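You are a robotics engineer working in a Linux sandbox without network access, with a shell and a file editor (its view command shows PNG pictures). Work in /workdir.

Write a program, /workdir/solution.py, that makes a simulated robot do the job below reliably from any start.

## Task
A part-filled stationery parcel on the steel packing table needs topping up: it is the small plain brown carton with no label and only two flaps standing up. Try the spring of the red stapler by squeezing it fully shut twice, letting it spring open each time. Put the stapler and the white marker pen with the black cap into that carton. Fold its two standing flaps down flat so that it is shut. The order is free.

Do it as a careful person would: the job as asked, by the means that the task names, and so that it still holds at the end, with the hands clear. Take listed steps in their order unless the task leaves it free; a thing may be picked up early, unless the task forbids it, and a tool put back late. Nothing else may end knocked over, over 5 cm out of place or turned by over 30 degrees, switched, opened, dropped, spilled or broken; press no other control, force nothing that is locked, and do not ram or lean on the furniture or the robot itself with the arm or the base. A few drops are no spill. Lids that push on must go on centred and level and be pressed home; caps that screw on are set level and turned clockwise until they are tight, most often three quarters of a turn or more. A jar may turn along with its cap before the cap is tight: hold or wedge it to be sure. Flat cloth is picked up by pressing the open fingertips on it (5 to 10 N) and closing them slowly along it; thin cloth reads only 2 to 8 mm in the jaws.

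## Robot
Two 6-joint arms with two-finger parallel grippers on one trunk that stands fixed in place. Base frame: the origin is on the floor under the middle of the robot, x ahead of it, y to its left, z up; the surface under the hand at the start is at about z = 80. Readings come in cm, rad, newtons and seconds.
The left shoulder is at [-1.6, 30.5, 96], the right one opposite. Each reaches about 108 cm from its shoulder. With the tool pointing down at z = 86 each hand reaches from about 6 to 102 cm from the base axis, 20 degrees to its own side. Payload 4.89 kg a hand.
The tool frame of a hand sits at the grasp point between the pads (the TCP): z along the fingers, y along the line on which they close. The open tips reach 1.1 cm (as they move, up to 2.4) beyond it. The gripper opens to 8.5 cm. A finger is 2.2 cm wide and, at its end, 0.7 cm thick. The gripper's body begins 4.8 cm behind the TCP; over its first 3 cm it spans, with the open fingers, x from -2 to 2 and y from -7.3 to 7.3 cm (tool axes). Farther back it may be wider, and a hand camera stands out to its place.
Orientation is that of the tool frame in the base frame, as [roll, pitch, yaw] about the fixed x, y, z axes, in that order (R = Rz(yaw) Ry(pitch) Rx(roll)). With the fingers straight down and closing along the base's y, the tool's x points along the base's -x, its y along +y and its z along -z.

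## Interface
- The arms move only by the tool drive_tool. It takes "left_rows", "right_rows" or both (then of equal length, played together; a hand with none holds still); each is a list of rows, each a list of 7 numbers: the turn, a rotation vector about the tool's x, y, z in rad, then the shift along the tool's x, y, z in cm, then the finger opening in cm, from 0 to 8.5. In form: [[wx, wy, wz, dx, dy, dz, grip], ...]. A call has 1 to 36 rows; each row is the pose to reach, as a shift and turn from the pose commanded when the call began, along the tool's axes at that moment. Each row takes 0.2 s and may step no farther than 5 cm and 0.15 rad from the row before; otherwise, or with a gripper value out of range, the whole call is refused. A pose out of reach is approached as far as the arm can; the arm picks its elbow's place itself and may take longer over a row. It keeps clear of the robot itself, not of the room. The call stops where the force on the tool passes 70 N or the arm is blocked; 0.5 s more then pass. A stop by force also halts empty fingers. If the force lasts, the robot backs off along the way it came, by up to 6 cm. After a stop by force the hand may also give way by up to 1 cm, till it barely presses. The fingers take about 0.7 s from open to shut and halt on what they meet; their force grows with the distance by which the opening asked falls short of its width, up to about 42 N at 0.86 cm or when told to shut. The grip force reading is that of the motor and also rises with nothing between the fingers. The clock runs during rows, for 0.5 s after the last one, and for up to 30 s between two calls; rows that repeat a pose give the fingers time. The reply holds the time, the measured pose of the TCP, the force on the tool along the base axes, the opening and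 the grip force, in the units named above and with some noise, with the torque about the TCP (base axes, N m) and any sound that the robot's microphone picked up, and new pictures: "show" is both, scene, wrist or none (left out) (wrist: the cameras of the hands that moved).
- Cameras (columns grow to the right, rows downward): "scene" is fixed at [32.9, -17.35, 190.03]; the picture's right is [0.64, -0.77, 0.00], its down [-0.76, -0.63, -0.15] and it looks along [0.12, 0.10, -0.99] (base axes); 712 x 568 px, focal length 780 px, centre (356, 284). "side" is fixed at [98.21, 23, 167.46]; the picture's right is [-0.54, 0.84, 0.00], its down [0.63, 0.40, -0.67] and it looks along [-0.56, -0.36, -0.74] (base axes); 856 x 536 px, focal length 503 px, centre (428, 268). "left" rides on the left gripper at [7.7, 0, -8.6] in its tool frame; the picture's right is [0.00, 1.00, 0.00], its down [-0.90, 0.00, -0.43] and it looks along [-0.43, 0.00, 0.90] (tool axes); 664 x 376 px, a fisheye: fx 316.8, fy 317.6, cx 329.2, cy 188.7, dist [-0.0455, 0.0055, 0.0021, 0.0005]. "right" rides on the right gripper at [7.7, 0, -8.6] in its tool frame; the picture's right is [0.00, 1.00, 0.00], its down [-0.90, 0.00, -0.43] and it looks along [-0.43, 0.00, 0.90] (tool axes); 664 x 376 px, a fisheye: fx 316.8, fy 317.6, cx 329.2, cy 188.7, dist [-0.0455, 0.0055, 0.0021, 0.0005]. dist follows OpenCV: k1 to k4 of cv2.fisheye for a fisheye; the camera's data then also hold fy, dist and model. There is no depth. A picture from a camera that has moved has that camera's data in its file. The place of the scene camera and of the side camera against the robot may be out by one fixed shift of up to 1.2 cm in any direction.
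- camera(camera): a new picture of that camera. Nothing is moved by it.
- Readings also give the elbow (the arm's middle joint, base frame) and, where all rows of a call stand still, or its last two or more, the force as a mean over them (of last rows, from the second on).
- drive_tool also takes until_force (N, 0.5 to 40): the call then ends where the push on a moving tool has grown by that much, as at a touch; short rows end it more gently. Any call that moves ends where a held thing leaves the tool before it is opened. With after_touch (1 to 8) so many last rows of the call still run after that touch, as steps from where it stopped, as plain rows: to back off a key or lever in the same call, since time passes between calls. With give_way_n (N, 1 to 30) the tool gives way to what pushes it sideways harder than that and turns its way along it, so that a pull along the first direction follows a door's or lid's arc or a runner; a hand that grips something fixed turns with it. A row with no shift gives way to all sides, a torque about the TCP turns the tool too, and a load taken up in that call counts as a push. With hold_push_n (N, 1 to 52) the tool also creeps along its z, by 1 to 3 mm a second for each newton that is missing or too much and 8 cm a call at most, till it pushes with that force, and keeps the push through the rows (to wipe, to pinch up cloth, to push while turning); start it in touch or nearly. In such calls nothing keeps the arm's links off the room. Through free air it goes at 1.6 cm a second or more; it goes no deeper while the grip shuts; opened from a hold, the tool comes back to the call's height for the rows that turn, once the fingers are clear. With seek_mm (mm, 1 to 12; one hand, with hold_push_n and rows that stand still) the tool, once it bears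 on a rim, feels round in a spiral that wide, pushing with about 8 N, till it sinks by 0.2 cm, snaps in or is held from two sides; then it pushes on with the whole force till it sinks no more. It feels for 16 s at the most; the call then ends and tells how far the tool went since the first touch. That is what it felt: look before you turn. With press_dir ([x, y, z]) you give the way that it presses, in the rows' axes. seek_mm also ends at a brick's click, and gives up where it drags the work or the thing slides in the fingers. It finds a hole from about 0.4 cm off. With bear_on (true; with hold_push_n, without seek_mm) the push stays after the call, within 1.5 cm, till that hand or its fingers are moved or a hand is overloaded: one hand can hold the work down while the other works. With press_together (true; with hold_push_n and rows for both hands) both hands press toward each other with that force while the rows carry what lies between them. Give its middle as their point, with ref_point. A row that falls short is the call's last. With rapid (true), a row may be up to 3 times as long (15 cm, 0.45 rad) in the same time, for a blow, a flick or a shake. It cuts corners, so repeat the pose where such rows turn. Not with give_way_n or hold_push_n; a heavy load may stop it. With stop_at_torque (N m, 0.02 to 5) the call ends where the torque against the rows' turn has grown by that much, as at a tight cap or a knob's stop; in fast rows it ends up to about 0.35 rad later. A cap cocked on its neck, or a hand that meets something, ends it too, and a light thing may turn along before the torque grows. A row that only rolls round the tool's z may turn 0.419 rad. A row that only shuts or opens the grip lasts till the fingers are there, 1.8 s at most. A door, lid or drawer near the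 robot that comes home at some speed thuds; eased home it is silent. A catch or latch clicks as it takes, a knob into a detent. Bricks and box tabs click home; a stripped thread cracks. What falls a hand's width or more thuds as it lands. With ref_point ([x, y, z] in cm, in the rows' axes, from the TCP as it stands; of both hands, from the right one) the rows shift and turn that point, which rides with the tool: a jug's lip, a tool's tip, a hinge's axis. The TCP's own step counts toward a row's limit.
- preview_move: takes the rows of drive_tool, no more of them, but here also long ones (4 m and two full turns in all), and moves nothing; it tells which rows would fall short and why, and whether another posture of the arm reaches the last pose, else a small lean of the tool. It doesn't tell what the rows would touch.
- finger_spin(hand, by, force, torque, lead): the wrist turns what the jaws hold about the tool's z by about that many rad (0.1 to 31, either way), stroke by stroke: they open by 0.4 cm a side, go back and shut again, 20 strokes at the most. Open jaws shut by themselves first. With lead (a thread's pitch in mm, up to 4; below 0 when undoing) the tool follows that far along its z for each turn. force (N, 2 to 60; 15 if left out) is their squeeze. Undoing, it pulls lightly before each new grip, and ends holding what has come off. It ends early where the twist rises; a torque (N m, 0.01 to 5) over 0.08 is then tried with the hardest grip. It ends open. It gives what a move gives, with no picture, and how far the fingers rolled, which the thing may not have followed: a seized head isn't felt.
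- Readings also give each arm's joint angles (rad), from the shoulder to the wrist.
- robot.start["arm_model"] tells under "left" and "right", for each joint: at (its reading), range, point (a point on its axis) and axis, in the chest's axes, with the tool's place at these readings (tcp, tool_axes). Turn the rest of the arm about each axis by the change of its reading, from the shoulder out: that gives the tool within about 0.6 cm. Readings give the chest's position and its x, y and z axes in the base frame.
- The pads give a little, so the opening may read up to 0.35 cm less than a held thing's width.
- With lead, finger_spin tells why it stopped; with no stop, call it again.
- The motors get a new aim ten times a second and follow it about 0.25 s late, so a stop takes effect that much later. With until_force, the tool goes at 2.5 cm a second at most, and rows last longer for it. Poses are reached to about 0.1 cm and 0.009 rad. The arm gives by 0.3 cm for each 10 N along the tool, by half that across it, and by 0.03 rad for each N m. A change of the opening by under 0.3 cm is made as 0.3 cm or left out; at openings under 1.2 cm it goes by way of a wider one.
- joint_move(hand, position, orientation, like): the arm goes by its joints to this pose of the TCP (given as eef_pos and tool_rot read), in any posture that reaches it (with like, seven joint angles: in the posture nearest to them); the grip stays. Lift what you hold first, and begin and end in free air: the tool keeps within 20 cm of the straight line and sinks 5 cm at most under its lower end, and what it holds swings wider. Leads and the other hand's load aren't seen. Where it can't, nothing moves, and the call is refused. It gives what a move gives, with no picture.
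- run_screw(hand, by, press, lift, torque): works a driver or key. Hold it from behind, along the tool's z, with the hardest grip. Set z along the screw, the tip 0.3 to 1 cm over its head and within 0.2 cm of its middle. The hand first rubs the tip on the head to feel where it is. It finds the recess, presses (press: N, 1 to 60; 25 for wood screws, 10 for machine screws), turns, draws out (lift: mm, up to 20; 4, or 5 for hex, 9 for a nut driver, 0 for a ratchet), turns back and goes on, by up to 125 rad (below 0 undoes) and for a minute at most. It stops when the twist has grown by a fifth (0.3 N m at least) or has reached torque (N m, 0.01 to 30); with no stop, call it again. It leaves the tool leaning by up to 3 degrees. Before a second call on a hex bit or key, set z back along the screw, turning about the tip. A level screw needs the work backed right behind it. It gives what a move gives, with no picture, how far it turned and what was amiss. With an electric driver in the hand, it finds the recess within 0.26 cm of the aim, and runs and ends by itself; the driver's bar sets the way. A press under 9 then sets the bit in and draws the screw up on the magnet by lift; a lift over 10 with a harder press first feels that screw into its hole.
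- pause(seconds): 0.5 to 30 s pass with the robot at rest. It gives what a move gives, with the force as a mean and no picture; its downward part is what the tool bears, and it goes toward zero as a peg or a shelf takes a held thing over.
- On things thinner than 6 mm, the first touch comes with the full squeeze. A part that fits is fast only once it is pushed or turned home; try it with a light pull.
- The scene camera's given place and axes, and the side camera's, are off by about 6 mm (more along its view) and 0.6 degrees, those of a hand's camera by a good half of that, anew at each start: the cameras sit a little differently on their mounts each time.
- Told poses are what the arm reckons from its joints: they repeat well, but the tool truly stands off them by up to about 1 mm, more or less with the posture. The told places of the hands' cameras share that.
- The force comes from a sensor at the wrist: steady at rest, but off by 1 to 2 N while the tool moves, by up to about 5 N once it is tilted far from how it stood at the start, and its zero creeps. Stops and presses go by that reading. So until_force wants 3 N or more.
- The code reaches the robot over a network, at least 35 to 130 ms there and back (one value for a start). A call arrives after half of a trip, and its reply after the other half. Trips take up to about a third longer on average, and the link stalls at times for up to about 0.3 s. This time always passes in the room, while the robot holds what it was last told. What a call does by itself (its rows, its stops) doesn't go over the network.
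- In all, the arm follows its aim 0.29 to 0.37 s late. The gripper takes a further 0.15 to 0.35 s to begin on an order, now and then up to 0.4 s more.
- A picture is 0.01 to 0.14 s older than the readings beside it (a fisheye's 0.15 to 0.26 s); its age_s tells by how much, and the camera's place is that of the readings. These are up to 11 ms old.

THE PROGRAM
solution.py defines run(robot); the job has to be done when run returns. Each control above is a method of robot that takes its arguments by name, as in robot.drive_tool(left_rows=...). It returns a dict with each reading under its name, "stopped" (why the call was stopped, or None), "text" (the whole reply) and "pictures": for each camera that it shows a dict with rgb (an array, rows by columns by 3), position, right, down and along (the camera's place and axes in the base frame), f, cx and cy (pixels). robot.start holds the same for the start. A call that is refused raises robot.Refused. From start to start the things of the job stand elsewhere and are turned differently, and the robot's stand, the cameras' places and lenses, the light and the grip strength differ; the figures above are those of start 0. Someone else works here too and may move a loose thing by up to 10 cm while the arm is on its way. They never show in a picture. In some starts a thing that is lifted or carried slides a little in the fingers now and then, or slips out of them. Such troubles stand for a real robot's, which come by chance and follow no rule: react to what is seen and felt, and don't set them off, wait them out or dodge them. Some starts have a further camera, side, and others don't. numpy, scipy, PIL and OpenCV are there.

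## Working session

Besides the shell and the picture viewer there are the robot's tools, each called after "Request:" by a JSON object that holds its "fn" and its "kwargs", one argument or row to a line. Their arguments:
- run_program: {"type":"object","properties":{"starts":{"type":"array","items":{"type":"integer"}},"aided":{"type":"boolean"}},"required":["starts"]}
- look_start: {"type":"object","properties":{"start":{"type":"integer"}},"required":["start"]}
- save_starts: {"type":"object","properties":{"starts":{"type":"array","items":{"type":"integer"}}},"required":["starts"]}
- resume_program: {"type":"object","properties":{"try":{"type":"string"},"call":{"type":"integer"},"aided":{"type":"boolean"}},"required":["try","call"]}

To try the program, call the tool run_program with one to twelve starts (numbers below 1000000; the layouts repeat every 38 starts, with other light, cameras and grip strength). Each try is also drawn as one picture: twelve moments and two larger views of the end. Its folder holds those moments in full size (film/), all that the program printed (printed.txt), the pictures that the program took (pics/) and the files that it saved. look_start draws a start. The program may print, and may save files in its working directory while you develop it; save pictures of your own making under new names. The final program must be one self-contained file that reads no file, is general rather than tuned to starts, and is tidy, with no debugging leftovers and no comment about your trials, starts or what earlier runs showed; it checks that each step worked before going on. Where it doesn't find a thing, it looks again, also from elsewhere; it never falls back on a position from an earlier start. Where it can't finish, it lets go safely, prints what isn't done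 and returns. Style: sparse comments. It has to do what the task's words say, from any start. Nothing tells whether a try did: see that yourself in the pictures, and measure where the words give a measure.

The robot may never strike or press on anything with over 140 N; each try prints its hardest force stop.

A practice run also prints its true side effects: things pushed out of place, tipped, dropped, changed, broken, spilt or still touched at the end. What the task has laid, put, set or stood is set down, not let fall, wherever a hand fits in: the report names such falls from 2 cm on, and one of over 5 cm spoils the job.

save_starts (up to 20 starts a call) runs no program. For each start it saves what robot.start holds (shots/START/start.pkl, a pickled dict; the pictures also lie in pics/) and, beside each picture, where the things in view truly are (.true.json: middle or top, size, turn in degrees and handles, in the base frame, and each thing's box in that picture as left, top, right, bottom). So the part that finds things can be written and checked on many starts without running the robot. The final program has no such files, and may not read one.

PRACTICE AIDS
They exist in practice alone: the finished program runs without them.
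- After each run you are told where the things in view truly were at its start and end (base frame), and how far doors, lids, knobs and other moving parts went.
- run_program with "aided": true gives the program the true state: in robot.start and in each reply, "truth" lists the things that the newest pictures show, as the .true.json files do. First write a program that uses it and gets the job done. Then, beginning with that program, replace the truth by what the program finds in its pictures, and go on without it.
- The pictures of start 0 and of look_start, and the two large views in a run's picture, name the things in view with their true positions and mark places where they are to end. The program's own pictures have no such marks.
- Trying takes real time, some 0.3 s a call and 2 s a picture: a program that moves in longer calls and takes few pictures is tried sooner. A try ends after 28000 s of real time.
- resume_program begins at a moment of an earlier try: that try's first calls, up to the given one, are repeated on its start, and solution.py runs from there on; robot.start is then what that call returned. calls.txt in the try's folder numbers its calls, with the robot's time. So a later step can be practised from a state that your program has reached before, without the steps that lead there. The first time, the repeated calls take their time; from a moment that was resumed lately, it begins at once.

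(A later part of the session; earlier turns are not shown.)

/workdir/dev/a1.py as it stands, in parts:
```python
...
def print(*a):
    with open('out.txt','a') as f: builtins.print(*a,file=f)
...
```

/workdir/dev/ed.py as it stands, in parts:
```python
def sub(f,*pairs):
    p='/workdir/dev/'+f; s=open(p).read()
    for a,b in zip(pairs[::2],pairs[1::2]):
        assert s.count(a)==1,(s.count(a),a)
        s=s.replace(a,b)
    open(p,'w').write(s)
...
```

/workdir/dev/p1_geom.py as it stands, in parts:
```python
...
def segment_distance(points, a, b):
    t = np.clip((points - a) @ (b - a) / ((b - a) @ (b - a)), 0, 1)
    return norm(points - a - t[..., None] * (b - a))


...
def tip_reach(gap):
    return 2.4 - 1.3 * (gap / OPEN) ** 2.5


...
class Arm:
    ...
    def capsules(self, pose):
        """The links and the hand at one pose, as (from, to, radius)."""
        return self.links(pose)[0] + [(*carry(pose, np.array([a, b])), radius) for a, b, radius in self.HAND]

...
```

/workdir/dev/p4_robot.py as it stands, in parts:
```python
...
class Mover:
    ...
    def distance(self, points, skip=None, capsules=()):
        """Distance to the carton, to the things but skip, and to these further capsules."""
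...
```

```bash
cd /workdir; sed -n 830,1443p solution.py
```

```text
            self.travel(hand, self.arms[hand].parked)

    def engage(self, hand):
        """Make the room free for this hand."""
        self.park(other_hand(hand))
        self.grip[hand] = OPEN


# ---------------------------------------------------------------- finding

class Finder(Mover):
    """Finds the carton and the things, roughly from afar and then closely with a hand's camera."""

    def __init__(self, robot):
        super().__init__(robot)
        self.fixed = [camera for camera in ("scene", "side") if camera in robot.start["pictures"]]
        self.errors = {camera: np.zeros(3) for camera in (*HANDS, *self.fixed)}
        self.overview, self.kinds = [], {thing.name: [thing] for thing in (Carton, Pen, Stapler)}
        for camera, picture in robot.start["pictures"].items():
            self.take_in(camera, picture)

    def take_in(self, camera, picture):
        centres, radii, _ = zip(*(self.arms[hand].spheres(self.pose(hand), self.tool(hand)) for hand in HANDS))
        view = View(picture, np.vstack(centres), np.concatenate(radii))
        view.position += self.errors[camera] @ view.axes
        if camera != "side" and view.position[2] > TABLE + 25:
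            self.clutter.add(view)
            self.clutter.update(self.carton)
        return view

    def view(self, camera):
        return self.take_in(camera, self.robot.camera(camera=camera)["pictures"][camera])

    def viewpoints(self):
        """Views of the table: the last ones from afar, new ones, then the hands' from several stations."""
        yield from self.overview
        for hand in HANDS:
            self.park(hand)
        self.overview = [self.view(camera) for camera in self.fixed]
        yield from self.overview
        for hand, x, y in (("left", 45, 25), ("right", 45, -25), ("left", 36, -5), ("left", 40, 52), ("right", 40, -52)):
            self.engage(hand)
            position = vec(x, y, TABLE + 45)
            if self.travel(hand, (position, self.arms[hand].rotation(position, -UP, 0.0))):
                yield self.view(hand)

    def look_twice(self, place, aside=1):
        """The nearer hand, and its views of a place from two opposite sides that no carton blocks."""
        target = vec(place[0], place[1], TABLE + 1)
        hand = min(HANDS, key=lambda hand: norm(target - self.arms[hand].base))
        arm, poses, views = self.arms[hand], [], []
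        self.engage(hand)
        widest = 1.2 if self.carton and not self.carton.holds(target) else 0
        outward, upward, swing = np.mgrid[-24:20:2, 0:7:3, -widest:widest + 0.1:0.4].reshape(3, -1)
        centres = target + np.outer(outward, unit((target - arm.base) * [1, 1, 0])) + np.outer(43 + upward, UP)
        value = -0.1 * (np.abs(outward) + upward) - 0.3 * np.abs(swing)
        for roll in sorted((-1.57, 1.57), key=lambda roll: abs(roll - arm.roll(self.pose(hand)))):
            rotations = arm.rotation(centres, -UP, roll + swing)
            poses.append((centres + aside * rotations[..., 0], rotations))
            known, clutter = self.clearance(hand, poses[-1], hand_spheres(OPEN))
            value += np.minimum(known, 2) + 0.3 * np.minimum(clutter, 3)
            if widest:
                sight = np.linspace(target, carry(poses[-1], HAND_CAMERA[None])[:, 0], 20)
                value += 0.2 * np.minimum(self.carton.distance(sight).min(0), 6) + 0.1 * np.minimum(self.clutter.distance(sight).min(0), 4)
        for positions, rotations in poses:
            if self.travel(hand, (positions[value.argmax()], rotations[value.argmax()])):
                views.append(self.view(hand))
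        return hand, views

    def merge(self, hand, views, rows):
        """The mean of two opposite views' fits if they agree; what they differ by is the camera's error."""
        shift, swing = rows[1][:2] - rows[0][:2], np.arctan(np.tan(rows[1][2] - rows[0][2]))
        if norm(shift) > 3 or abs(swing) > 0.15:
            return None
        if norm(shift) < 2.4:
            self.errors[hand] += views[0].axes @ vec(*shift / 2, 0)
        return rows[0] + np.r_[shift, swing] / 2

    def confirm_carton(self, guess):
        hand, views = self.look_twice(guess)
        fits = [fit_carton(view, guess, 7, np.pi / 2) for view in views]
        if len(fits) < 2 or min(fit[1] for fit in fits) < 0.55:
            return False
        rolls = [fit_roll(view, fit[0][:2]) for view, fit in zip(views, fits)]
        row = self.merge(hand, views, [fit[0] for fit in fits]) if max(map(second, rolls)) > 0.4 else None
        if row is None:
            return False
        rows = [np.r_[fit[0][:2], row[2]] for fit in fits]
        flaps = fit_flaps(list(zip(views, rows)), -0.27, 0.7)
        roll = np.mean([roll[0] - fit[:2] for roll, fit in zip(rolls, rows)], 0) @ turn("z", row[2])[:2, :2]
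        self.move_carton(Carton(*row, flaps, roll))
        return True

    def confirm(self, thing, guess):
        if thing is Carton:
            return self.confirm_carton(guess)
        hand, views = self.look_twice(guess, 3)
        if len(views) < 2:
            return False
        options = []
        for kind in self.kinds[thing.name]:
            near = [[x for x in self.guesses(view, kind) if norm(x[:2] - guess[:2]) < 16] for view in views]
            for first in near[0][:1] + near[1][:2]:
                for way in (0, np.pi):
                    rows, values = zip(*(refit(view, kind, first + [0, 0, way]) for view in views))
                    # Taken end for end, a sloping top seems turned between the two views.
                    rank = kind is Upturned, 2 * abs(rows[0][2] - rows[1][2]) - np.mean(values)
                    options.append(((kind, rows, np.mean(values)), rank))
        for (kind, rows, value), _ in sorted(options, key=second):
            row = self.merge(hand, views, rows) if value > kind.clear else None
            if row is not None:
                self.places[kind] = lying(row, TABLE + kind.rest)
                return True
        return False

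    def guesses(self, view, thing):
        """Likely places of a thing on the table, outside the carton."""
        rows = [x for x in spot(view, thing) if np.all((x[:2] > NEAREST) & (x[:2] < FARTHEST))]
        return [x for x in rows if not (self.carton and self.carton.holds(vec(x[0], x[1], TABLE)))]

    def find(self, thing):
        for view in self.viewpoints():
            if any(self.confirm(thing, guess) for kind in self.kinds[thing.name][:2] for guess in self.guesses(view, kind)[:2]):
                return True
        return False

    def locate(self, thing):
        """Find a thing unless its place is known; returns its kind, which tells how it lies."""
        kinds = self.kinds[thing.name]
        if not any(kind in self.places for kind in kinds) and not self.find(thing):
            raise Stuck(f"the {thing.name} was not found")
        return max(kinds, key=lambda kind: kind in self.places)

    def find_inside(self, thing):
        fits = [packed(view, thing, self.carton) for view in self.look_twice(self.carton.pose[0])[1]]
        if not fits or min(map(second, fits)) < thing.packed:
            return False
        self.places[thing] = max(fits, key=second)[0]
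        return True

    def still_there(self, hand, thing):
        """Look at a thing from close by and correct its place; False if it has moved."""
        view, guess = self.view(hand), row_of(self.places.pop(thing))
        row, value = refit(view, thing, guess)
        if value > thing.faint and norm(row[:2] - guess[:2]) < 1.4 and abs(row[2] - guess[2]) < 0.12:
            self.places[thing] = lying(row, TABLE + thing.rest)
            return True
        self.overview = [view]
        return False

    def carton_still_there(self, view):
        """Compare the carton's place with a close view and correct it; False if it has moved."""
        guess = row_of(self.carton.pose)
        row, across, along = fit_carton(view, guess, 11, 0.5)
        if along < 0.2:
            way = turn("z", row[2])[:2, 0]
            row[:2] -= way * (way @ (row[:2] - guess[:2]))
        if across < 0.4 or (norm(row[:2] - guess[:2]) < 1.3 and abs(row[2] - guess[2]) < 0.08):
            return True
        self.move_carton(Carton(*row, self.carton.flaps, self.carton.roll))
        return False

    def move_carton(self, carton):
        for thing, place in self.places.items():
            if self.carton.holds(place[0]):
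                self.places[thing] = compose(compose(carton.pose, invert(self.carton.pose)), place)
        self.carton = carton
        self.clutter.update(carton)

# ---------------------------------------------------------------- the job

class Job(Finder):
    HOVER, SLANT = 17.0, 0.62
    BERTHS = (-np.pi, -1.5, -1, -1), (np.pi, 1.5, 1, 1)

    def __init__(self, robot):
        super().__init__(robot)
        self.todo = ["pack the marker", "pack the stapler", "fold the flaps shut"]
        self.mishaps = dict.fromkeys(HANDS, 0)
        self.squeezes, self.homes, self.lanes = 0, {}, np.zeros((2, 2))

    def work(self):
        self.locate(Carton)
        for thing in (Pen, Stapler):
            self.homes[thing.name] = self.places[self.locate(thing)][0][:2]
        self.rate_lanes()
        self.pack(Pen)
        self.todo.remove("pack the marker")
        self.kinds[Stapler.name] += FALLEN
        self.pack(Stapler)
        self.todo.remove("pack the stapler")
        self.shut_carton()
        self.todo.remove("fold the flaps shut")

    def withdraw(self):
        for hand in HANDS:
            if self.held[hand]:
                self.put_back(hand)
            self.rise(hand, 26)
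        for hand in HANDS:
            self.park(hand)

    # -- choosing a hand and a grasp

    def room_outside(self, hand, thing, grasp, gap):
        """Room round the hand as it comes down on the thing, and a score for it."""
        pose = compose(self.places[thing], grasp)
        low = self.clearance(hand, raised(pose, (0, 5)), hand_spheres(gap), thing)
        high = self.clearance(hand, raised(pose, (11,)), hand_spheres(OPEN), thing)
        known, clutter = np.concatenate([low, high], -1).min(-1)
        known = np.minimum(known, self.room_to_parked(hand, raised(pose, (11,)))[..., 0])
        reach = norm(self.places[thing][0] - self.arms[hand].base)
        value = 0.1 * np.minimum(known, 3) + 0.2 * (np.minimum(clutter, 3) + np.clip(clutter, -4, 0))
        return known, value - 0.003 * reach - 0.25 * self.mishaps[hand]

    def berth(self, thing, x):
        """A thing's place on top of the tape roll, from rows of (yaw, along, across, lean)."""
        yaw, along, across, lean = x.T
        rotation = turn("z", yaw)
        aside = np.sign(across) * np.interp(np.abs(across), (0, 1), thing.lane)
        position = compose((vec(*self.carton.roll, Carton.ROLL_TOP), rotation), (vec(along, aside, thing.rest), rotation))[0]
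        return compose(self.carton.pose, (position, rotation @ turn("x", lean * thing.lean)))

    def room_inside(self, hand, thing, grasp, x):
        """Room round the hand and the thing on their way into the carton, and a score for the berth."""
        place, heights = self.berth(thing, x), (0, 3, 6, 10, self.HOVER)
        tool = hand_spheres(np.mean(thing.widths) + thing.release)
        known = self.clearance(hand, raised(compose(place, grasp), heights), tool, thing)[0].min(-1)
        points, radii = carry(raised(place, heights), thing.spheres[:, :3]), thing.spheres[:, 3]
        known = np.minimum(known, (self.carton.distance(points) - radii).min((1, 2)))
        # Where no lane is free, the thing is rather to rest on the one packed before it than to graze the carton.
        beside = (self.distance(points, thing) - radii).min((1, 2))
        grazing = np.maximum(0.9 - known, 0)
        return np.minimum(known, np.maximum(beside, 0.05 * beside)), (self.lane_score(x) if thing is Pen else 0) - 2 * grazing

    def lane_score(self, x):
        """A marker on the slant beside the middle leaves the stapler a lane."""
        yaw, _, across, lean = x.T
        askew = np.maximum(np.abs(np.arcsin(np.abs(np.sin(yaw))) - self.SLANT) - 0.1, 0)
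        return self.lanes[1 * (np.tan(yaw) > 0), 1 * (across * np.cos(yaw) > 0)] - 8 * askew - 0.24 * np.abs(lean)

    def rate_lanes(self):
        """Score the marker's two slants and two sides by how well the stapler could follow it."""
        place = self.places[Pen]
        for slant, side in np.ndindex(2, 2):
            self.places[Pen] = self.berth(Pen, np.array([(2 * slant - 1) * self.SLANT, 0, side - 0.5, 0]))
            self.lanes[slant, side] = self.plan_grasp(Stapler)[1]
        self.places[Pen] = place

    @staticmethod
    def worth(room):
        return np.minimum(room, 1.2) + 0.3 * np.minimum(room, 2.5)

    def berth_ranges(self, thing):
        """The whole range of berths, and for the stapler the narrow ones alongside the marker, either way round."""
        ranges = [self.BERTHS]
        if thing is not Pen:
            x, y, yaw = row_of(compose(invert(self.carton.pose), self.places[Pen]))
            side = np.sign((self.carton.roll - (x, y)) @ (-np.sin(yaw), np.cos(yaw)))
            for way, across in ((yaw, side), (yaw + np.pi, -side)):
                ranges.append(((way - 0.2, -1.5, min(across, 0), 0), (way + 0.2, 1.5, max(across, 0), 0)))
        return ranges

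    def plan_grasp(self, thing, by_end=False):
        """The hand, its pose on the thing as it lies and as it is carried, and a berth, with their score.

        With by_end the grasp may lie anywhere along the thing and need not suit the berth.
        """
        def grasps(x):
            tilt = x[..., 2] * thing.tilt
            grasp = thing.grasp(x[..., 0] * thing.grips, x[..., 1], tilt, flip)
            return compose((np.zeros(3), turn("x", tilt)), grasp), grasp

        def score(x):
            approach, grasp = grasps(x)
            outside, outside_score = self.room_outside(hand, thing, approach, thing.opening)
            inside, inside_score = (9, 0) if by_end else self.room_inside(hand, thing, grasp, x[:, 3:])
            strain = np.abs(x[:, :3]) @ (0.08, 0.5, 1.5 * thing.tilt)
            if thing is not Pen and self.squeezes < 2 and not thing.on_side:
                # The nose is to stay free for the other hand.
                strain += 0.12 * np.maximum(grasp[0][:, 0] - 10 * np.minimum(grasp[1][:, 0, 2], 0) - 1, 0)
            return self.worth(np.minimum(inside, 0.8 * outside)) + outside_score + inside_score - strain

        options, span = [], np.array([5 / thing.grips, 0.6, 1] if by_end else [1, 0.4, 1])
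        for hand, flip, (low, high) in product(HANDS, (0, 1), self.berth_ranges(thing)):
            x, value = search(score, (*-span, *low), (*span, *high), 3000 if thing is Pen else 1200, 14)
            options.append(((hand, *grasps(x), x[3:]), value))
        return max(options, key=second)

    def plan_berth(self, hand, hint):
        thing, grasp = self.held[hand]

        def score(x):
< truncated lines 294-329 >
...elif self.squeezes < 2:
            self.mishaps[hand] += 1
            self.trace(thing, self.put_back(hand))
        return self.held[hand] is not None

    def meet(self, hand):
        """Hold the stapler out by its sides, at the first place that the other hand can come to."""
        thing, grasp = self.held[hand]
        helper, met = other_hand(hand), False
        for place, ready, bite in self.plan_meetings(hand):
            if not met and self.holding(hand) and self.travel(hand, compose(place, grasp)):
                self.places[thing] = place
                met = self.holding(hand) and self.travel(helper, ready)
                if met:
                    self.squeeze_nose(hand, ready, bite)
                self.park(helper)
                del self.places[thing]

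    def squeeze_nose(self, hand, ready, bite):
        """The other hand comes from ready to bite, squeezes the stapler that this hand holds, and goes back."""
        thing, helper = self.held[hand][0], other_hand(hand)
        if self.holding(hand) and self.straight(helper, *bite, step=0.5, until_force=5):
            # The held half stays where it is, so the jaws shut on a middle nearer to it.
            self.straight(helper, bite[0] + 0.7 * self.places[thing][1][:, 2], bite[1], step=0.3)
            while self.squeezes < 2 and self.holding(hand) and self.squeeze(helper, thing):
                pass
            self.straight(helper, *bite, step=0.3)
        self.straight(helper, *ready, step=1.0)

    def plan_meetings(self, hand):
        """Places for the stapler low over the free table, the best first, with the other hand's poses before and at it."""
        thing, grasp = self.held[hand]
        helper, jaws = other_hand(hand), hand_spheres(OPEN)
        corners = np.array([self.homes[Stapler.name], self.homes[Pen.name], self.carton.pose[0][:2]])

        def poses(x):
            along, inward, height, yaw, pitch, roll, swing = x.T
            rotation = turn("z", yaw) @ turn("y", pitch) @ turn("x", roll)
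            lowest = (rotation[..., 2, :] @ thing.spheres[:, :3].T - thing.spheres[:, 3]).min(-1)
            spot = vec((1 - along) * (1 - inward), along * (1 - inward), inward) @ corners
            place = vec(*spot.T, TABLE + height - lowest), rotation
            position, rotation = compose(place, thing.bite(swing, flip))
            return place, (position - 11 * rotation[..., 2], rotation), (position, rotation)

        def rooms(x):
            place, ready, bite = poses(x)
            stances = [(hand, compose(place, grasp), hand_spheres(self.gap(hand)))]
            stances += [(helper, (bite[0] + share * (ready[0] - bite[0]), bite[1]), jaws) for share in (0, 0.4, 1)]
            known, clutter = np.min([self.clearance(*stance) for stance in stances], 0)
            bodies = [self.arms[side].spheres(pose, tool)[:2] for side, pose, tool in stances]
            floor = np.min([low_room(*body, place[0]) for body in bodies], 0)
            apart = np.min([room_between(*bodies[0], *body) - margin for body, margin in zip(bodies[1:], (0, 0, 2))], 0)
            return known, floor, apart, clutter

        def score(x):
            shortfall = np.maximum(np.array([4, 3.5, 2.5, 4])[:, None] - rooms(x), 0)
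            # Should it slip, it is to fall a short way, and far from the table's edge and from the carton.
            middle = carry(poses(x)[0], vec(0, 0, 2.5)[None])[:, 0]
            exposed = np.maximum(corners[2, 0] - middle[:, 0], 0) + np.maximum(13 - self.carton.distance(middle), 0)
            return -np.array([0.5, 1, 2, 0.2]) @ shortfall ** 2 - 0.15 * middle[:, 2] - 0.1 * exposed

        options = []
        for flip in (0, 1, 0, 1):
            x, value = search(score, (0, 0, 2, -np.pi, -1, -1.1, -1.6), (1, 0.4, 14, np.pi, 0.2, 1.1, 1.6), 1500, 14)
            if np.min(rooms(x[None])[:3]) > 0.7:
                options.append((poses(x), value))
        return [meeting for meeting, _ in sorted(options, key=second, reverse=True)]

    def clamps_shut(self, hand):
        """Whether the jaws bear hard on something as thick as the shut stapler."""
        return self.grip_force(hand) > 15 and Stapler.shut[0] < self.gap(hand) < Stapler.shut[1]

    def squeeze(self, hand, thing):
        """One squeeze. It counts if the stapler shut fully and its spring then followed the opening jaws."""
        self.fingers(hand, 0)
        worked = self.clamps_shut(hand)
        self.fingers(hand, self.gap(hand) + thing.ease)
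        worked = worked and self.grip_force(hand) > 0.5
        self.fingers(hand, OPEN)
        self.squeezes += worked
        return worked

    def take_hold(self, hand, thing):
        """Shut the jaws. A stapler on its side is squeezed by this very grip, so that is left for the last squeeze."""
        if thing.on_side and self.squeezes == 0:
            self.squeeze(hand, thing)
        self.fingers(hand, 0)
        self.squeezes += thing.on_side and self.clamps_shut(hand)

    # -- packing

    def pack(self, thing):
        self.mishaps = dict.fromkeys(HANDS, 0)
        for _ in range(14):
            thing = self.locate(thing)
            if self.carton.holds(self.places[thing][0]):
                return
            hand, approach, grasp, hint = self.plan_grasp(thing)[0]
            if self.cramped(hand, thing, approach):
                self.fetch_out(thing)
            elif self.pick_up(hand, thing, approach, grasp) and (thing is Pen or self.try_spring(hand)):
                self.stow(hand, hint)
        raise Stuck(f"the {thing.name} could not be put in")

    def cramped(self, hand, thing, approach):
        return self.room_outside(hand, thing, approach, thing.opening)[0] < 0.1 and self.carton.distance(self.places[thing][0]) < 9

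    def fetch_out(self, thing):
        """Bring a thing that lies too close beside the carton back into the open."""
        hand, approach, grasp, _ = self.plan_grasp(thing, by_end=True)[0]
        if self.cramped(hand, thing, approach):
            self.shove(thing)
        elif self.pick_up(hand, thing, approach, grasp):
            self.put_back(hand)
        self.places.pop(thing, None)
        self.overview = []

    def shove(self, thing):
        """Push a thing along the carton's wall until one end stands out past the nearer corner."""
        place = self.places[thing]
        middle = self.carton.local(place[0])[:2]
        ahead, away = (self.carton.pose[1][:, i] * np.sign(middle[i]) for i in np.argsort(np.abs(middle)))
        rear = place[0] - 7.5 * place[1][:, 0] * np.sign(place[1][:, 0] @ ahead)
        start = vec(*rear[:2], TABLE + 1.1) - 3 * ahead + max(Carton.HALF + 1.7 - (rear - self.carton.pose[0]) @ away, 0) * away
        tips = start + np.array([11 * UP, 0 * UP, max(Carton.HALF + 4 - np.abs(middle).min(), 6) * ahead])
        options = []
        for hand, lean, side in product(HANDS, (0.5, 0.7), (-1, 1)):
            along = -np.cos(lean) * UP - np.sin(lean) * away
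            poses = tips - tip_reach(0) * along, np.tile(np.column_stack([np.cross(side * ahead, along), side * ahead, along]), (3, 1, 1))
            known, clutter = self.clearance(hand, poses, hand_spheres(0), thing)
            options.append(((hand, *poses), min(known.min(), 0.5) + 0.1 * min(clutter.min(), 3) - 0.1 * lean))
        hand, positions, rotations = max(options, key=second)[0]
        self.engage(hand)
        self.grip[hand] = 0
        if self.travel(hand, (positions[0], rotations[0])):
            self.follow(hand, positions[1:], rotations[1:], step=0.5, until_force=6)
            self.rise(hand, 16)

    def holding(self, hand):
        low, high = self.held[hand][0].widths
        return low < self.gap(hand) < high

    def pick_up(self, hand, thing, approach, grasp):
        if not self.close_in(hand, thing, approach, thing.opening):
            return False
        position, rotation = compose(self.places[thing], approach)
        self.straight(hand, position + 0.1 * UP, rotation, step=0.4, until_force=6)
        if self.pose(hand)[0][2] < position[2] + 0.5:
            self.take_hold(hand, thing)
            self.held[hand] = thing, grasp
            if self.holding(hand) and self.straight(hand, position + 11 * UP, step=1.5, hold=1) and self.holding(hand):
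                del self.places[thing]
                return True
            if self.gap(hand) > thing.widths[0]:
                self.straight(hand, position + 0.1 * UP, step=0.4, until_force=6)
            self.held[hand] = None
            self.fingers(hand, thing.opening)
        self.rise(hand, 16)
        return False

    def stow(self, hand, hint):
        """Set the held thing down in the carton, or else back on the table."""
        thing, grasp = self.held[hand]
        for _ in range(4):
            place, room = self.plan_berth(hand, hint)
            position, rotation = compose(place, grasp)
            arrived = room > -0.2 and self.travel(hand, (position + self.HOVER * UP, rotation))
            if arrived and self.holding(hand) and self.carton_still_there(self.view(hand)):
                if self.straight(hand, position + 2.5 * UP, rotation, step=1.0, until_force=6):
                    self.straight(hand, position + 0.05 * UP, rotation, step=0.2, until_force=6)
                if self.holding(hand) and self.pose(hand)[0][2] < position[2] + 2.7:
                    return self.let_go_inside(hand, place)
                if self.holding(hand):
                    self.rise(hand, position[2] + self.HOVER - TABLE)
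                    hint = RNG.uniform(*self.BERTHS)
            if not self.holding(hand):
                return self.lost(hand)
        self.mishaps[hand] += 2
        place = self.put_back(hand)
        self.confirm_carton(row_of(self.carton.pose))
        self.trace(thing, place)

    def let_go_inside(self, hand, place):
        thing, _ = self.held[hand]
        self.held[hand] = None
        self.fingers(hand, self.gap(hand) + thing.release)
        position, rotation = self.pose(hand)
        # Leaning fingers first slide up in their own plane, so as not to brush the thing.
        way = np.array([1.2 * (UP - rotation[2, 1] * rotation[:, 1]), 2.5 * UP, self.HOVER * UP])
        self.follow(hand, position + way, np.tile(rotation, (3, 1, 1)), step=0.9)
        self.fingers(hand, OPEN)
        seen, value = packed(self.view(hand), thing, self.carton)
        if value < thing.packed:
            self.trace(thing, place)
        else:
            self.places[thing] = place if norm(compose(invert(place), seen)[0][1:2]) < 1 else seen

    def lost(self, hand):
        thing, grasp = self.held[hand]
        place = compose(self.pose(hand), invert(grasp))
        self.held[hand] = None
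        self.rise(hand, 24)
        self.trace(thing, place)

    def trace(self, thing, place):
        """Find out where a thing went that has left the hand at this place."""
        self.overview = []
        aside = np.abs(self.carton.local(place[0])[:2]).max()
        if aside < 20 and self.find_inside(thing) or self.find(thing) or self.find_inside(thing):
            return
        if not (self.carton.holds(place[0]) or thing is Pen and aside < Carton.HALF + 2):
            raise Stuck(f"the {thing.name} fell and was not found again")
        print(f"The {thing.name} left the hand at the carton and is nowhere on the table; it is taken to lie hidden inside.")
        self.places[thing] = self.carton.pose

    def put_back(self, hand):
        """Set the held thing down where it first lay, or else on toward where the other thing lay; returns its place."""
        def pose(x):
            spot = home + x[..., :1] * (sum(self.homes.values()) - 2 * home)
            return compose(lying(vec(spot[..., 0], spot[..., 1], x[..., 1]), TABLE + thing.rest), grasp)

        def score(x):
            poses = raised(pose(x), (0, 11))
            room = np.min([*self.clearance(hand, poses, self.tool(hand)), self.room_to_parked(hand, poses)], (0, 2))
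            return np.minimum(room, 6) - 4 * x[:, 0]

        (thing, grasp), home = self.held[hand], self.homes[self.held[hand][0].name]
        for onward in (0, 0.3, 0.6, 0.9):
            position, rotation = pose(search(score, (onward, -np.pi), (1, np.pi), 400, 3)[0])
            self.travel(hand, (position + 11 * UP, rotation))
            self.straight(hand, vec(*self.pose(hand)[0][:2], position[2] + 0.1), step=0.5, until_force=6)
            if self.pose(hand)[0][2] < position[2] + 2.5 or not self.holding(hand) or onward == 0.9:
                break
            self.rise(hand, 24)
        place = compose(self.pose(hand), invert(grasp))
        self.held[hand] = None
        self.fingers(hand, max(self.gap(hand), thing.widths[0]) + thing.release)
        self.rise(hand, 24)
        return place

    # -- folding

    def shut_carton(self):
        for splay in (0.35, 0.7, 1.0):
            for side in (1, -1):
                self.fold(side, splay)
            views = self.look_twice(self.carton.pose[0])[1]
            if views and min(lid_opening(view, self.carton) for view in views) < 1.6:
                return
            for view in views[:1]:
                self.carton_still_there(view)
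        raise Stuck("the flaps do not lie flat")

    def fold(self, side, splay):
        """Sweep the shut fingertips round the hinge from that angle outside, and ease the flap down to its stop."""
        angles = np.linspace(-splay, 1.4, 12)
        outward, upward = 10.7 - 7 * np.sin(angles) + 0.2 * np.cos(angles), 2.4 + 7 * np.cos(angles) + 0.2 * np.sin(angles)
        arc = carry(self.carton.pose, vec(side * outward, 0, Carton.HINGE + upward))
        options = []
        for hand, yaw in product(HANDS, (0, np.pi)):
            arm, rotations = self.arms[hand], np.tile(self.carton.pose[1] @ turn("z", yaw) @ FLIP, (len(arc), 1, 1))
            effort = 0.02 * norm(arc[0] - arm.base) + 0.1 * abs(arm.roll((arc[0], rotations[0])))
            options.append(((hand, rotations), min(arm.links((arc, rotations))[1].min(), 2) - effort))
        hand, rotations = max(options, key=second)[0]
        self.engage(hand)
        self.grip[hand] = 0
        if not self.travel(hand, (arc[0] + 7 * UP, rotations[0])):
            return
        if self.follow(hand, arc, rotations, step=1.0, until_force=8):
            flat = TABLE + Carton.HINGE + 2.5
            for _ in range(3):
                if self.pose(hand)[0][2] > flat + 0.15:
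                    self.straight(hand, vec(*arc[-1, :2], flat - 0.5), step=0.15, until_force=3)
            self.carton.flaps[(side + 1) // 2] = np.pi / 2
        self.rise(hand, 37)


def run(robot):
    job = Job(robot)
    for step in (job.work, job.withdraw):
        try:
            step()
        except (Stuck, robot.Refused) as trouble:
            print("Trouble:", trouble)
    undone = ["squeeze the stapler twice"] * (job.squeezes < 2) + job.todo
    print("Not done: " + ", ".join(undone) if undone else "Done.")
```

```bash
cd /workdir/dev; grep -n "HAND = ((0, 0, -11)\|return np.min(\[(segment_distance(points, a, b) - radii)\|value += 0.2 \* np.minimum(self.carton.distance(sight)\|poses = tips - tip_reach" p*.py; cat ed.py; cat mk.sh
```

```text
p1_geom.py:116:    HAND = ((0, 0, -11), (0, 0, -27), 4.3), ((0, -5, -6.3), (0, 5, -6.3), 3.8), ((-4, 0, -10), (8, 0, -10), 3), ((0, -3, -1), (0, 3, -1), 3.2)
p4_robot.py:74:        return np.min([(segment_distance(points, a, b) - radii).min(-1) - radius for a, b, radius in other.capsules(other.parked)], 0) - 4
p4_robot.py:220:                value += 0.2 * np.minimum(self.carton.distance(sight).min(0), 6) + 0.1 * np.minimum(self.clutter.distance(sight).min(0), 4)
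p5_job.py:289:            poses = tips - tip_reach(0) * along, np.tile(np.column_stack([np.cross(side * ahead, along), side * ahead, along]), (3, 1, 1))
def sub(f,*pairs):
    p='/workdir/dev/'+f; s=open(p).read()
    for a,b in zip(pairs[::2],pairs[1::2]):
        assert s.count(a)==1,(s.count(a),a)
        s=s.replace(a,b)
    open(p,'w').write(s)
def between(f,a,b,new):
    p='/workdir/dev/'+f; s=open(p).read(); i=s.index(a); j=s.index(b,i) if b else len(s)
    open(p,'w').write(s[:i]+new+s[j:])
cd /workdir/dev; cat p1_geom.py p2_things.py p3_vision.py p4_robot.py p5_job.py $1 > ../solution.py; python3 -c "import ast;ast.parse(open('/workdir/solution.py').read())"; wc -l ../solution.py
```

```bash
cd /workdir/dev; sed -n 70,75p p4_robot.py; python3 - <<'E'
from ed import *
sub('p1_geom.py', "    HAND = ((0, 0, -11), (0, 0, -27), 4.3), ((0, -5, -6.3), (0, 5, -6.3), 3.8), ((-4, 0, -10), (8, 0, -10), 3), ((0, -3, -1), (0, 3, -1), 3.2)",
"    HAND = (((0, 0, -11), (0, 0, -27), 4.3), ((0, -5, -6.3), (0, 5, -6.3), 3.8),\n            ((-4, 0, -10), (8, 0, -10), 3), ((0, -3, -1), (0, 3, -1), 3.2))")
sub('p4_robot.py', "        return np.min([(segment_distance(points, a, b) - radii).min(-1) - radius for a, b, radius in other.capsules(other.parked)], 0) - 4",
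"        capsules = other.capsules(other.parked)\n        return np.min([(segment_distance(points, a, b) - radii).min(-1) - radius for a, b, radius in capsules], 0) - 4",
"                value += 0.2 * np.minimum(self.carton.distance(sight).min(0), 6) + 0.1 * np.minimum(self.clutter.distance(sight).min(0), 4)",
"                value += 0.2 * np.minimum(self.carton.distance(sight).min(0), 6)\n                value += 0.1 * np.minimum(self.clutter.distance(sight).min(0), 4)")
sub('p5_job.py', "            poses = tips - tip_reach(0) * along, np.tile(np.column_stack([np.cross(side * ahead, along), side * ahead, along]), (3, 1, 1))",
"            rotation = np.column_stack([np.cross(side * ahead, along), side * ahead, along])\n            poses = tips - tip_reach(0) * along, np.tile(rotation, (3, 1, 1))")
E
sh mk.sh; cd ..; awk 'length>135{print FILENAME": "FNR": "length}' solution.py; mkdir -p dev_bak3; cp solution.py dev_bak3/solution_jaw_v1.py; cp dev/p*.py dev_bak3/; python3 -c "import solution; print('ok')"; sed -n '/^def run/,$p' solution.py
```

```text
    def room_to_parked(self, hand, pose):
        """Room of an arm to the other one when that is parked, less a margin."""
        other = self.arms[other_hand(hand)]
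        points, radii, _ = self.arms[hand].spheres(pose, chain((0, 0, -6), (0, 0, -24), 3, 7))
        return np.min([(segment_distance(points, a, b) - radii).min(-1) - radius for a, b, radius in other.capsules(other.parked)], 0) - 4

1447 ../solution.py
ok
def run(robot):
    job = Job(robot)
    for step in (job.work, job.withdraw):
        try:
            step()
        except (Stuck, robot.Refused) as trouble:
            print("Trouble:", trouble)
    undone = ["squeeze the stapler twice"] * (job.squeezes < 2) + job.todo
    print("Not done: " + ", ".join(undone) if undone else "Done.")
```

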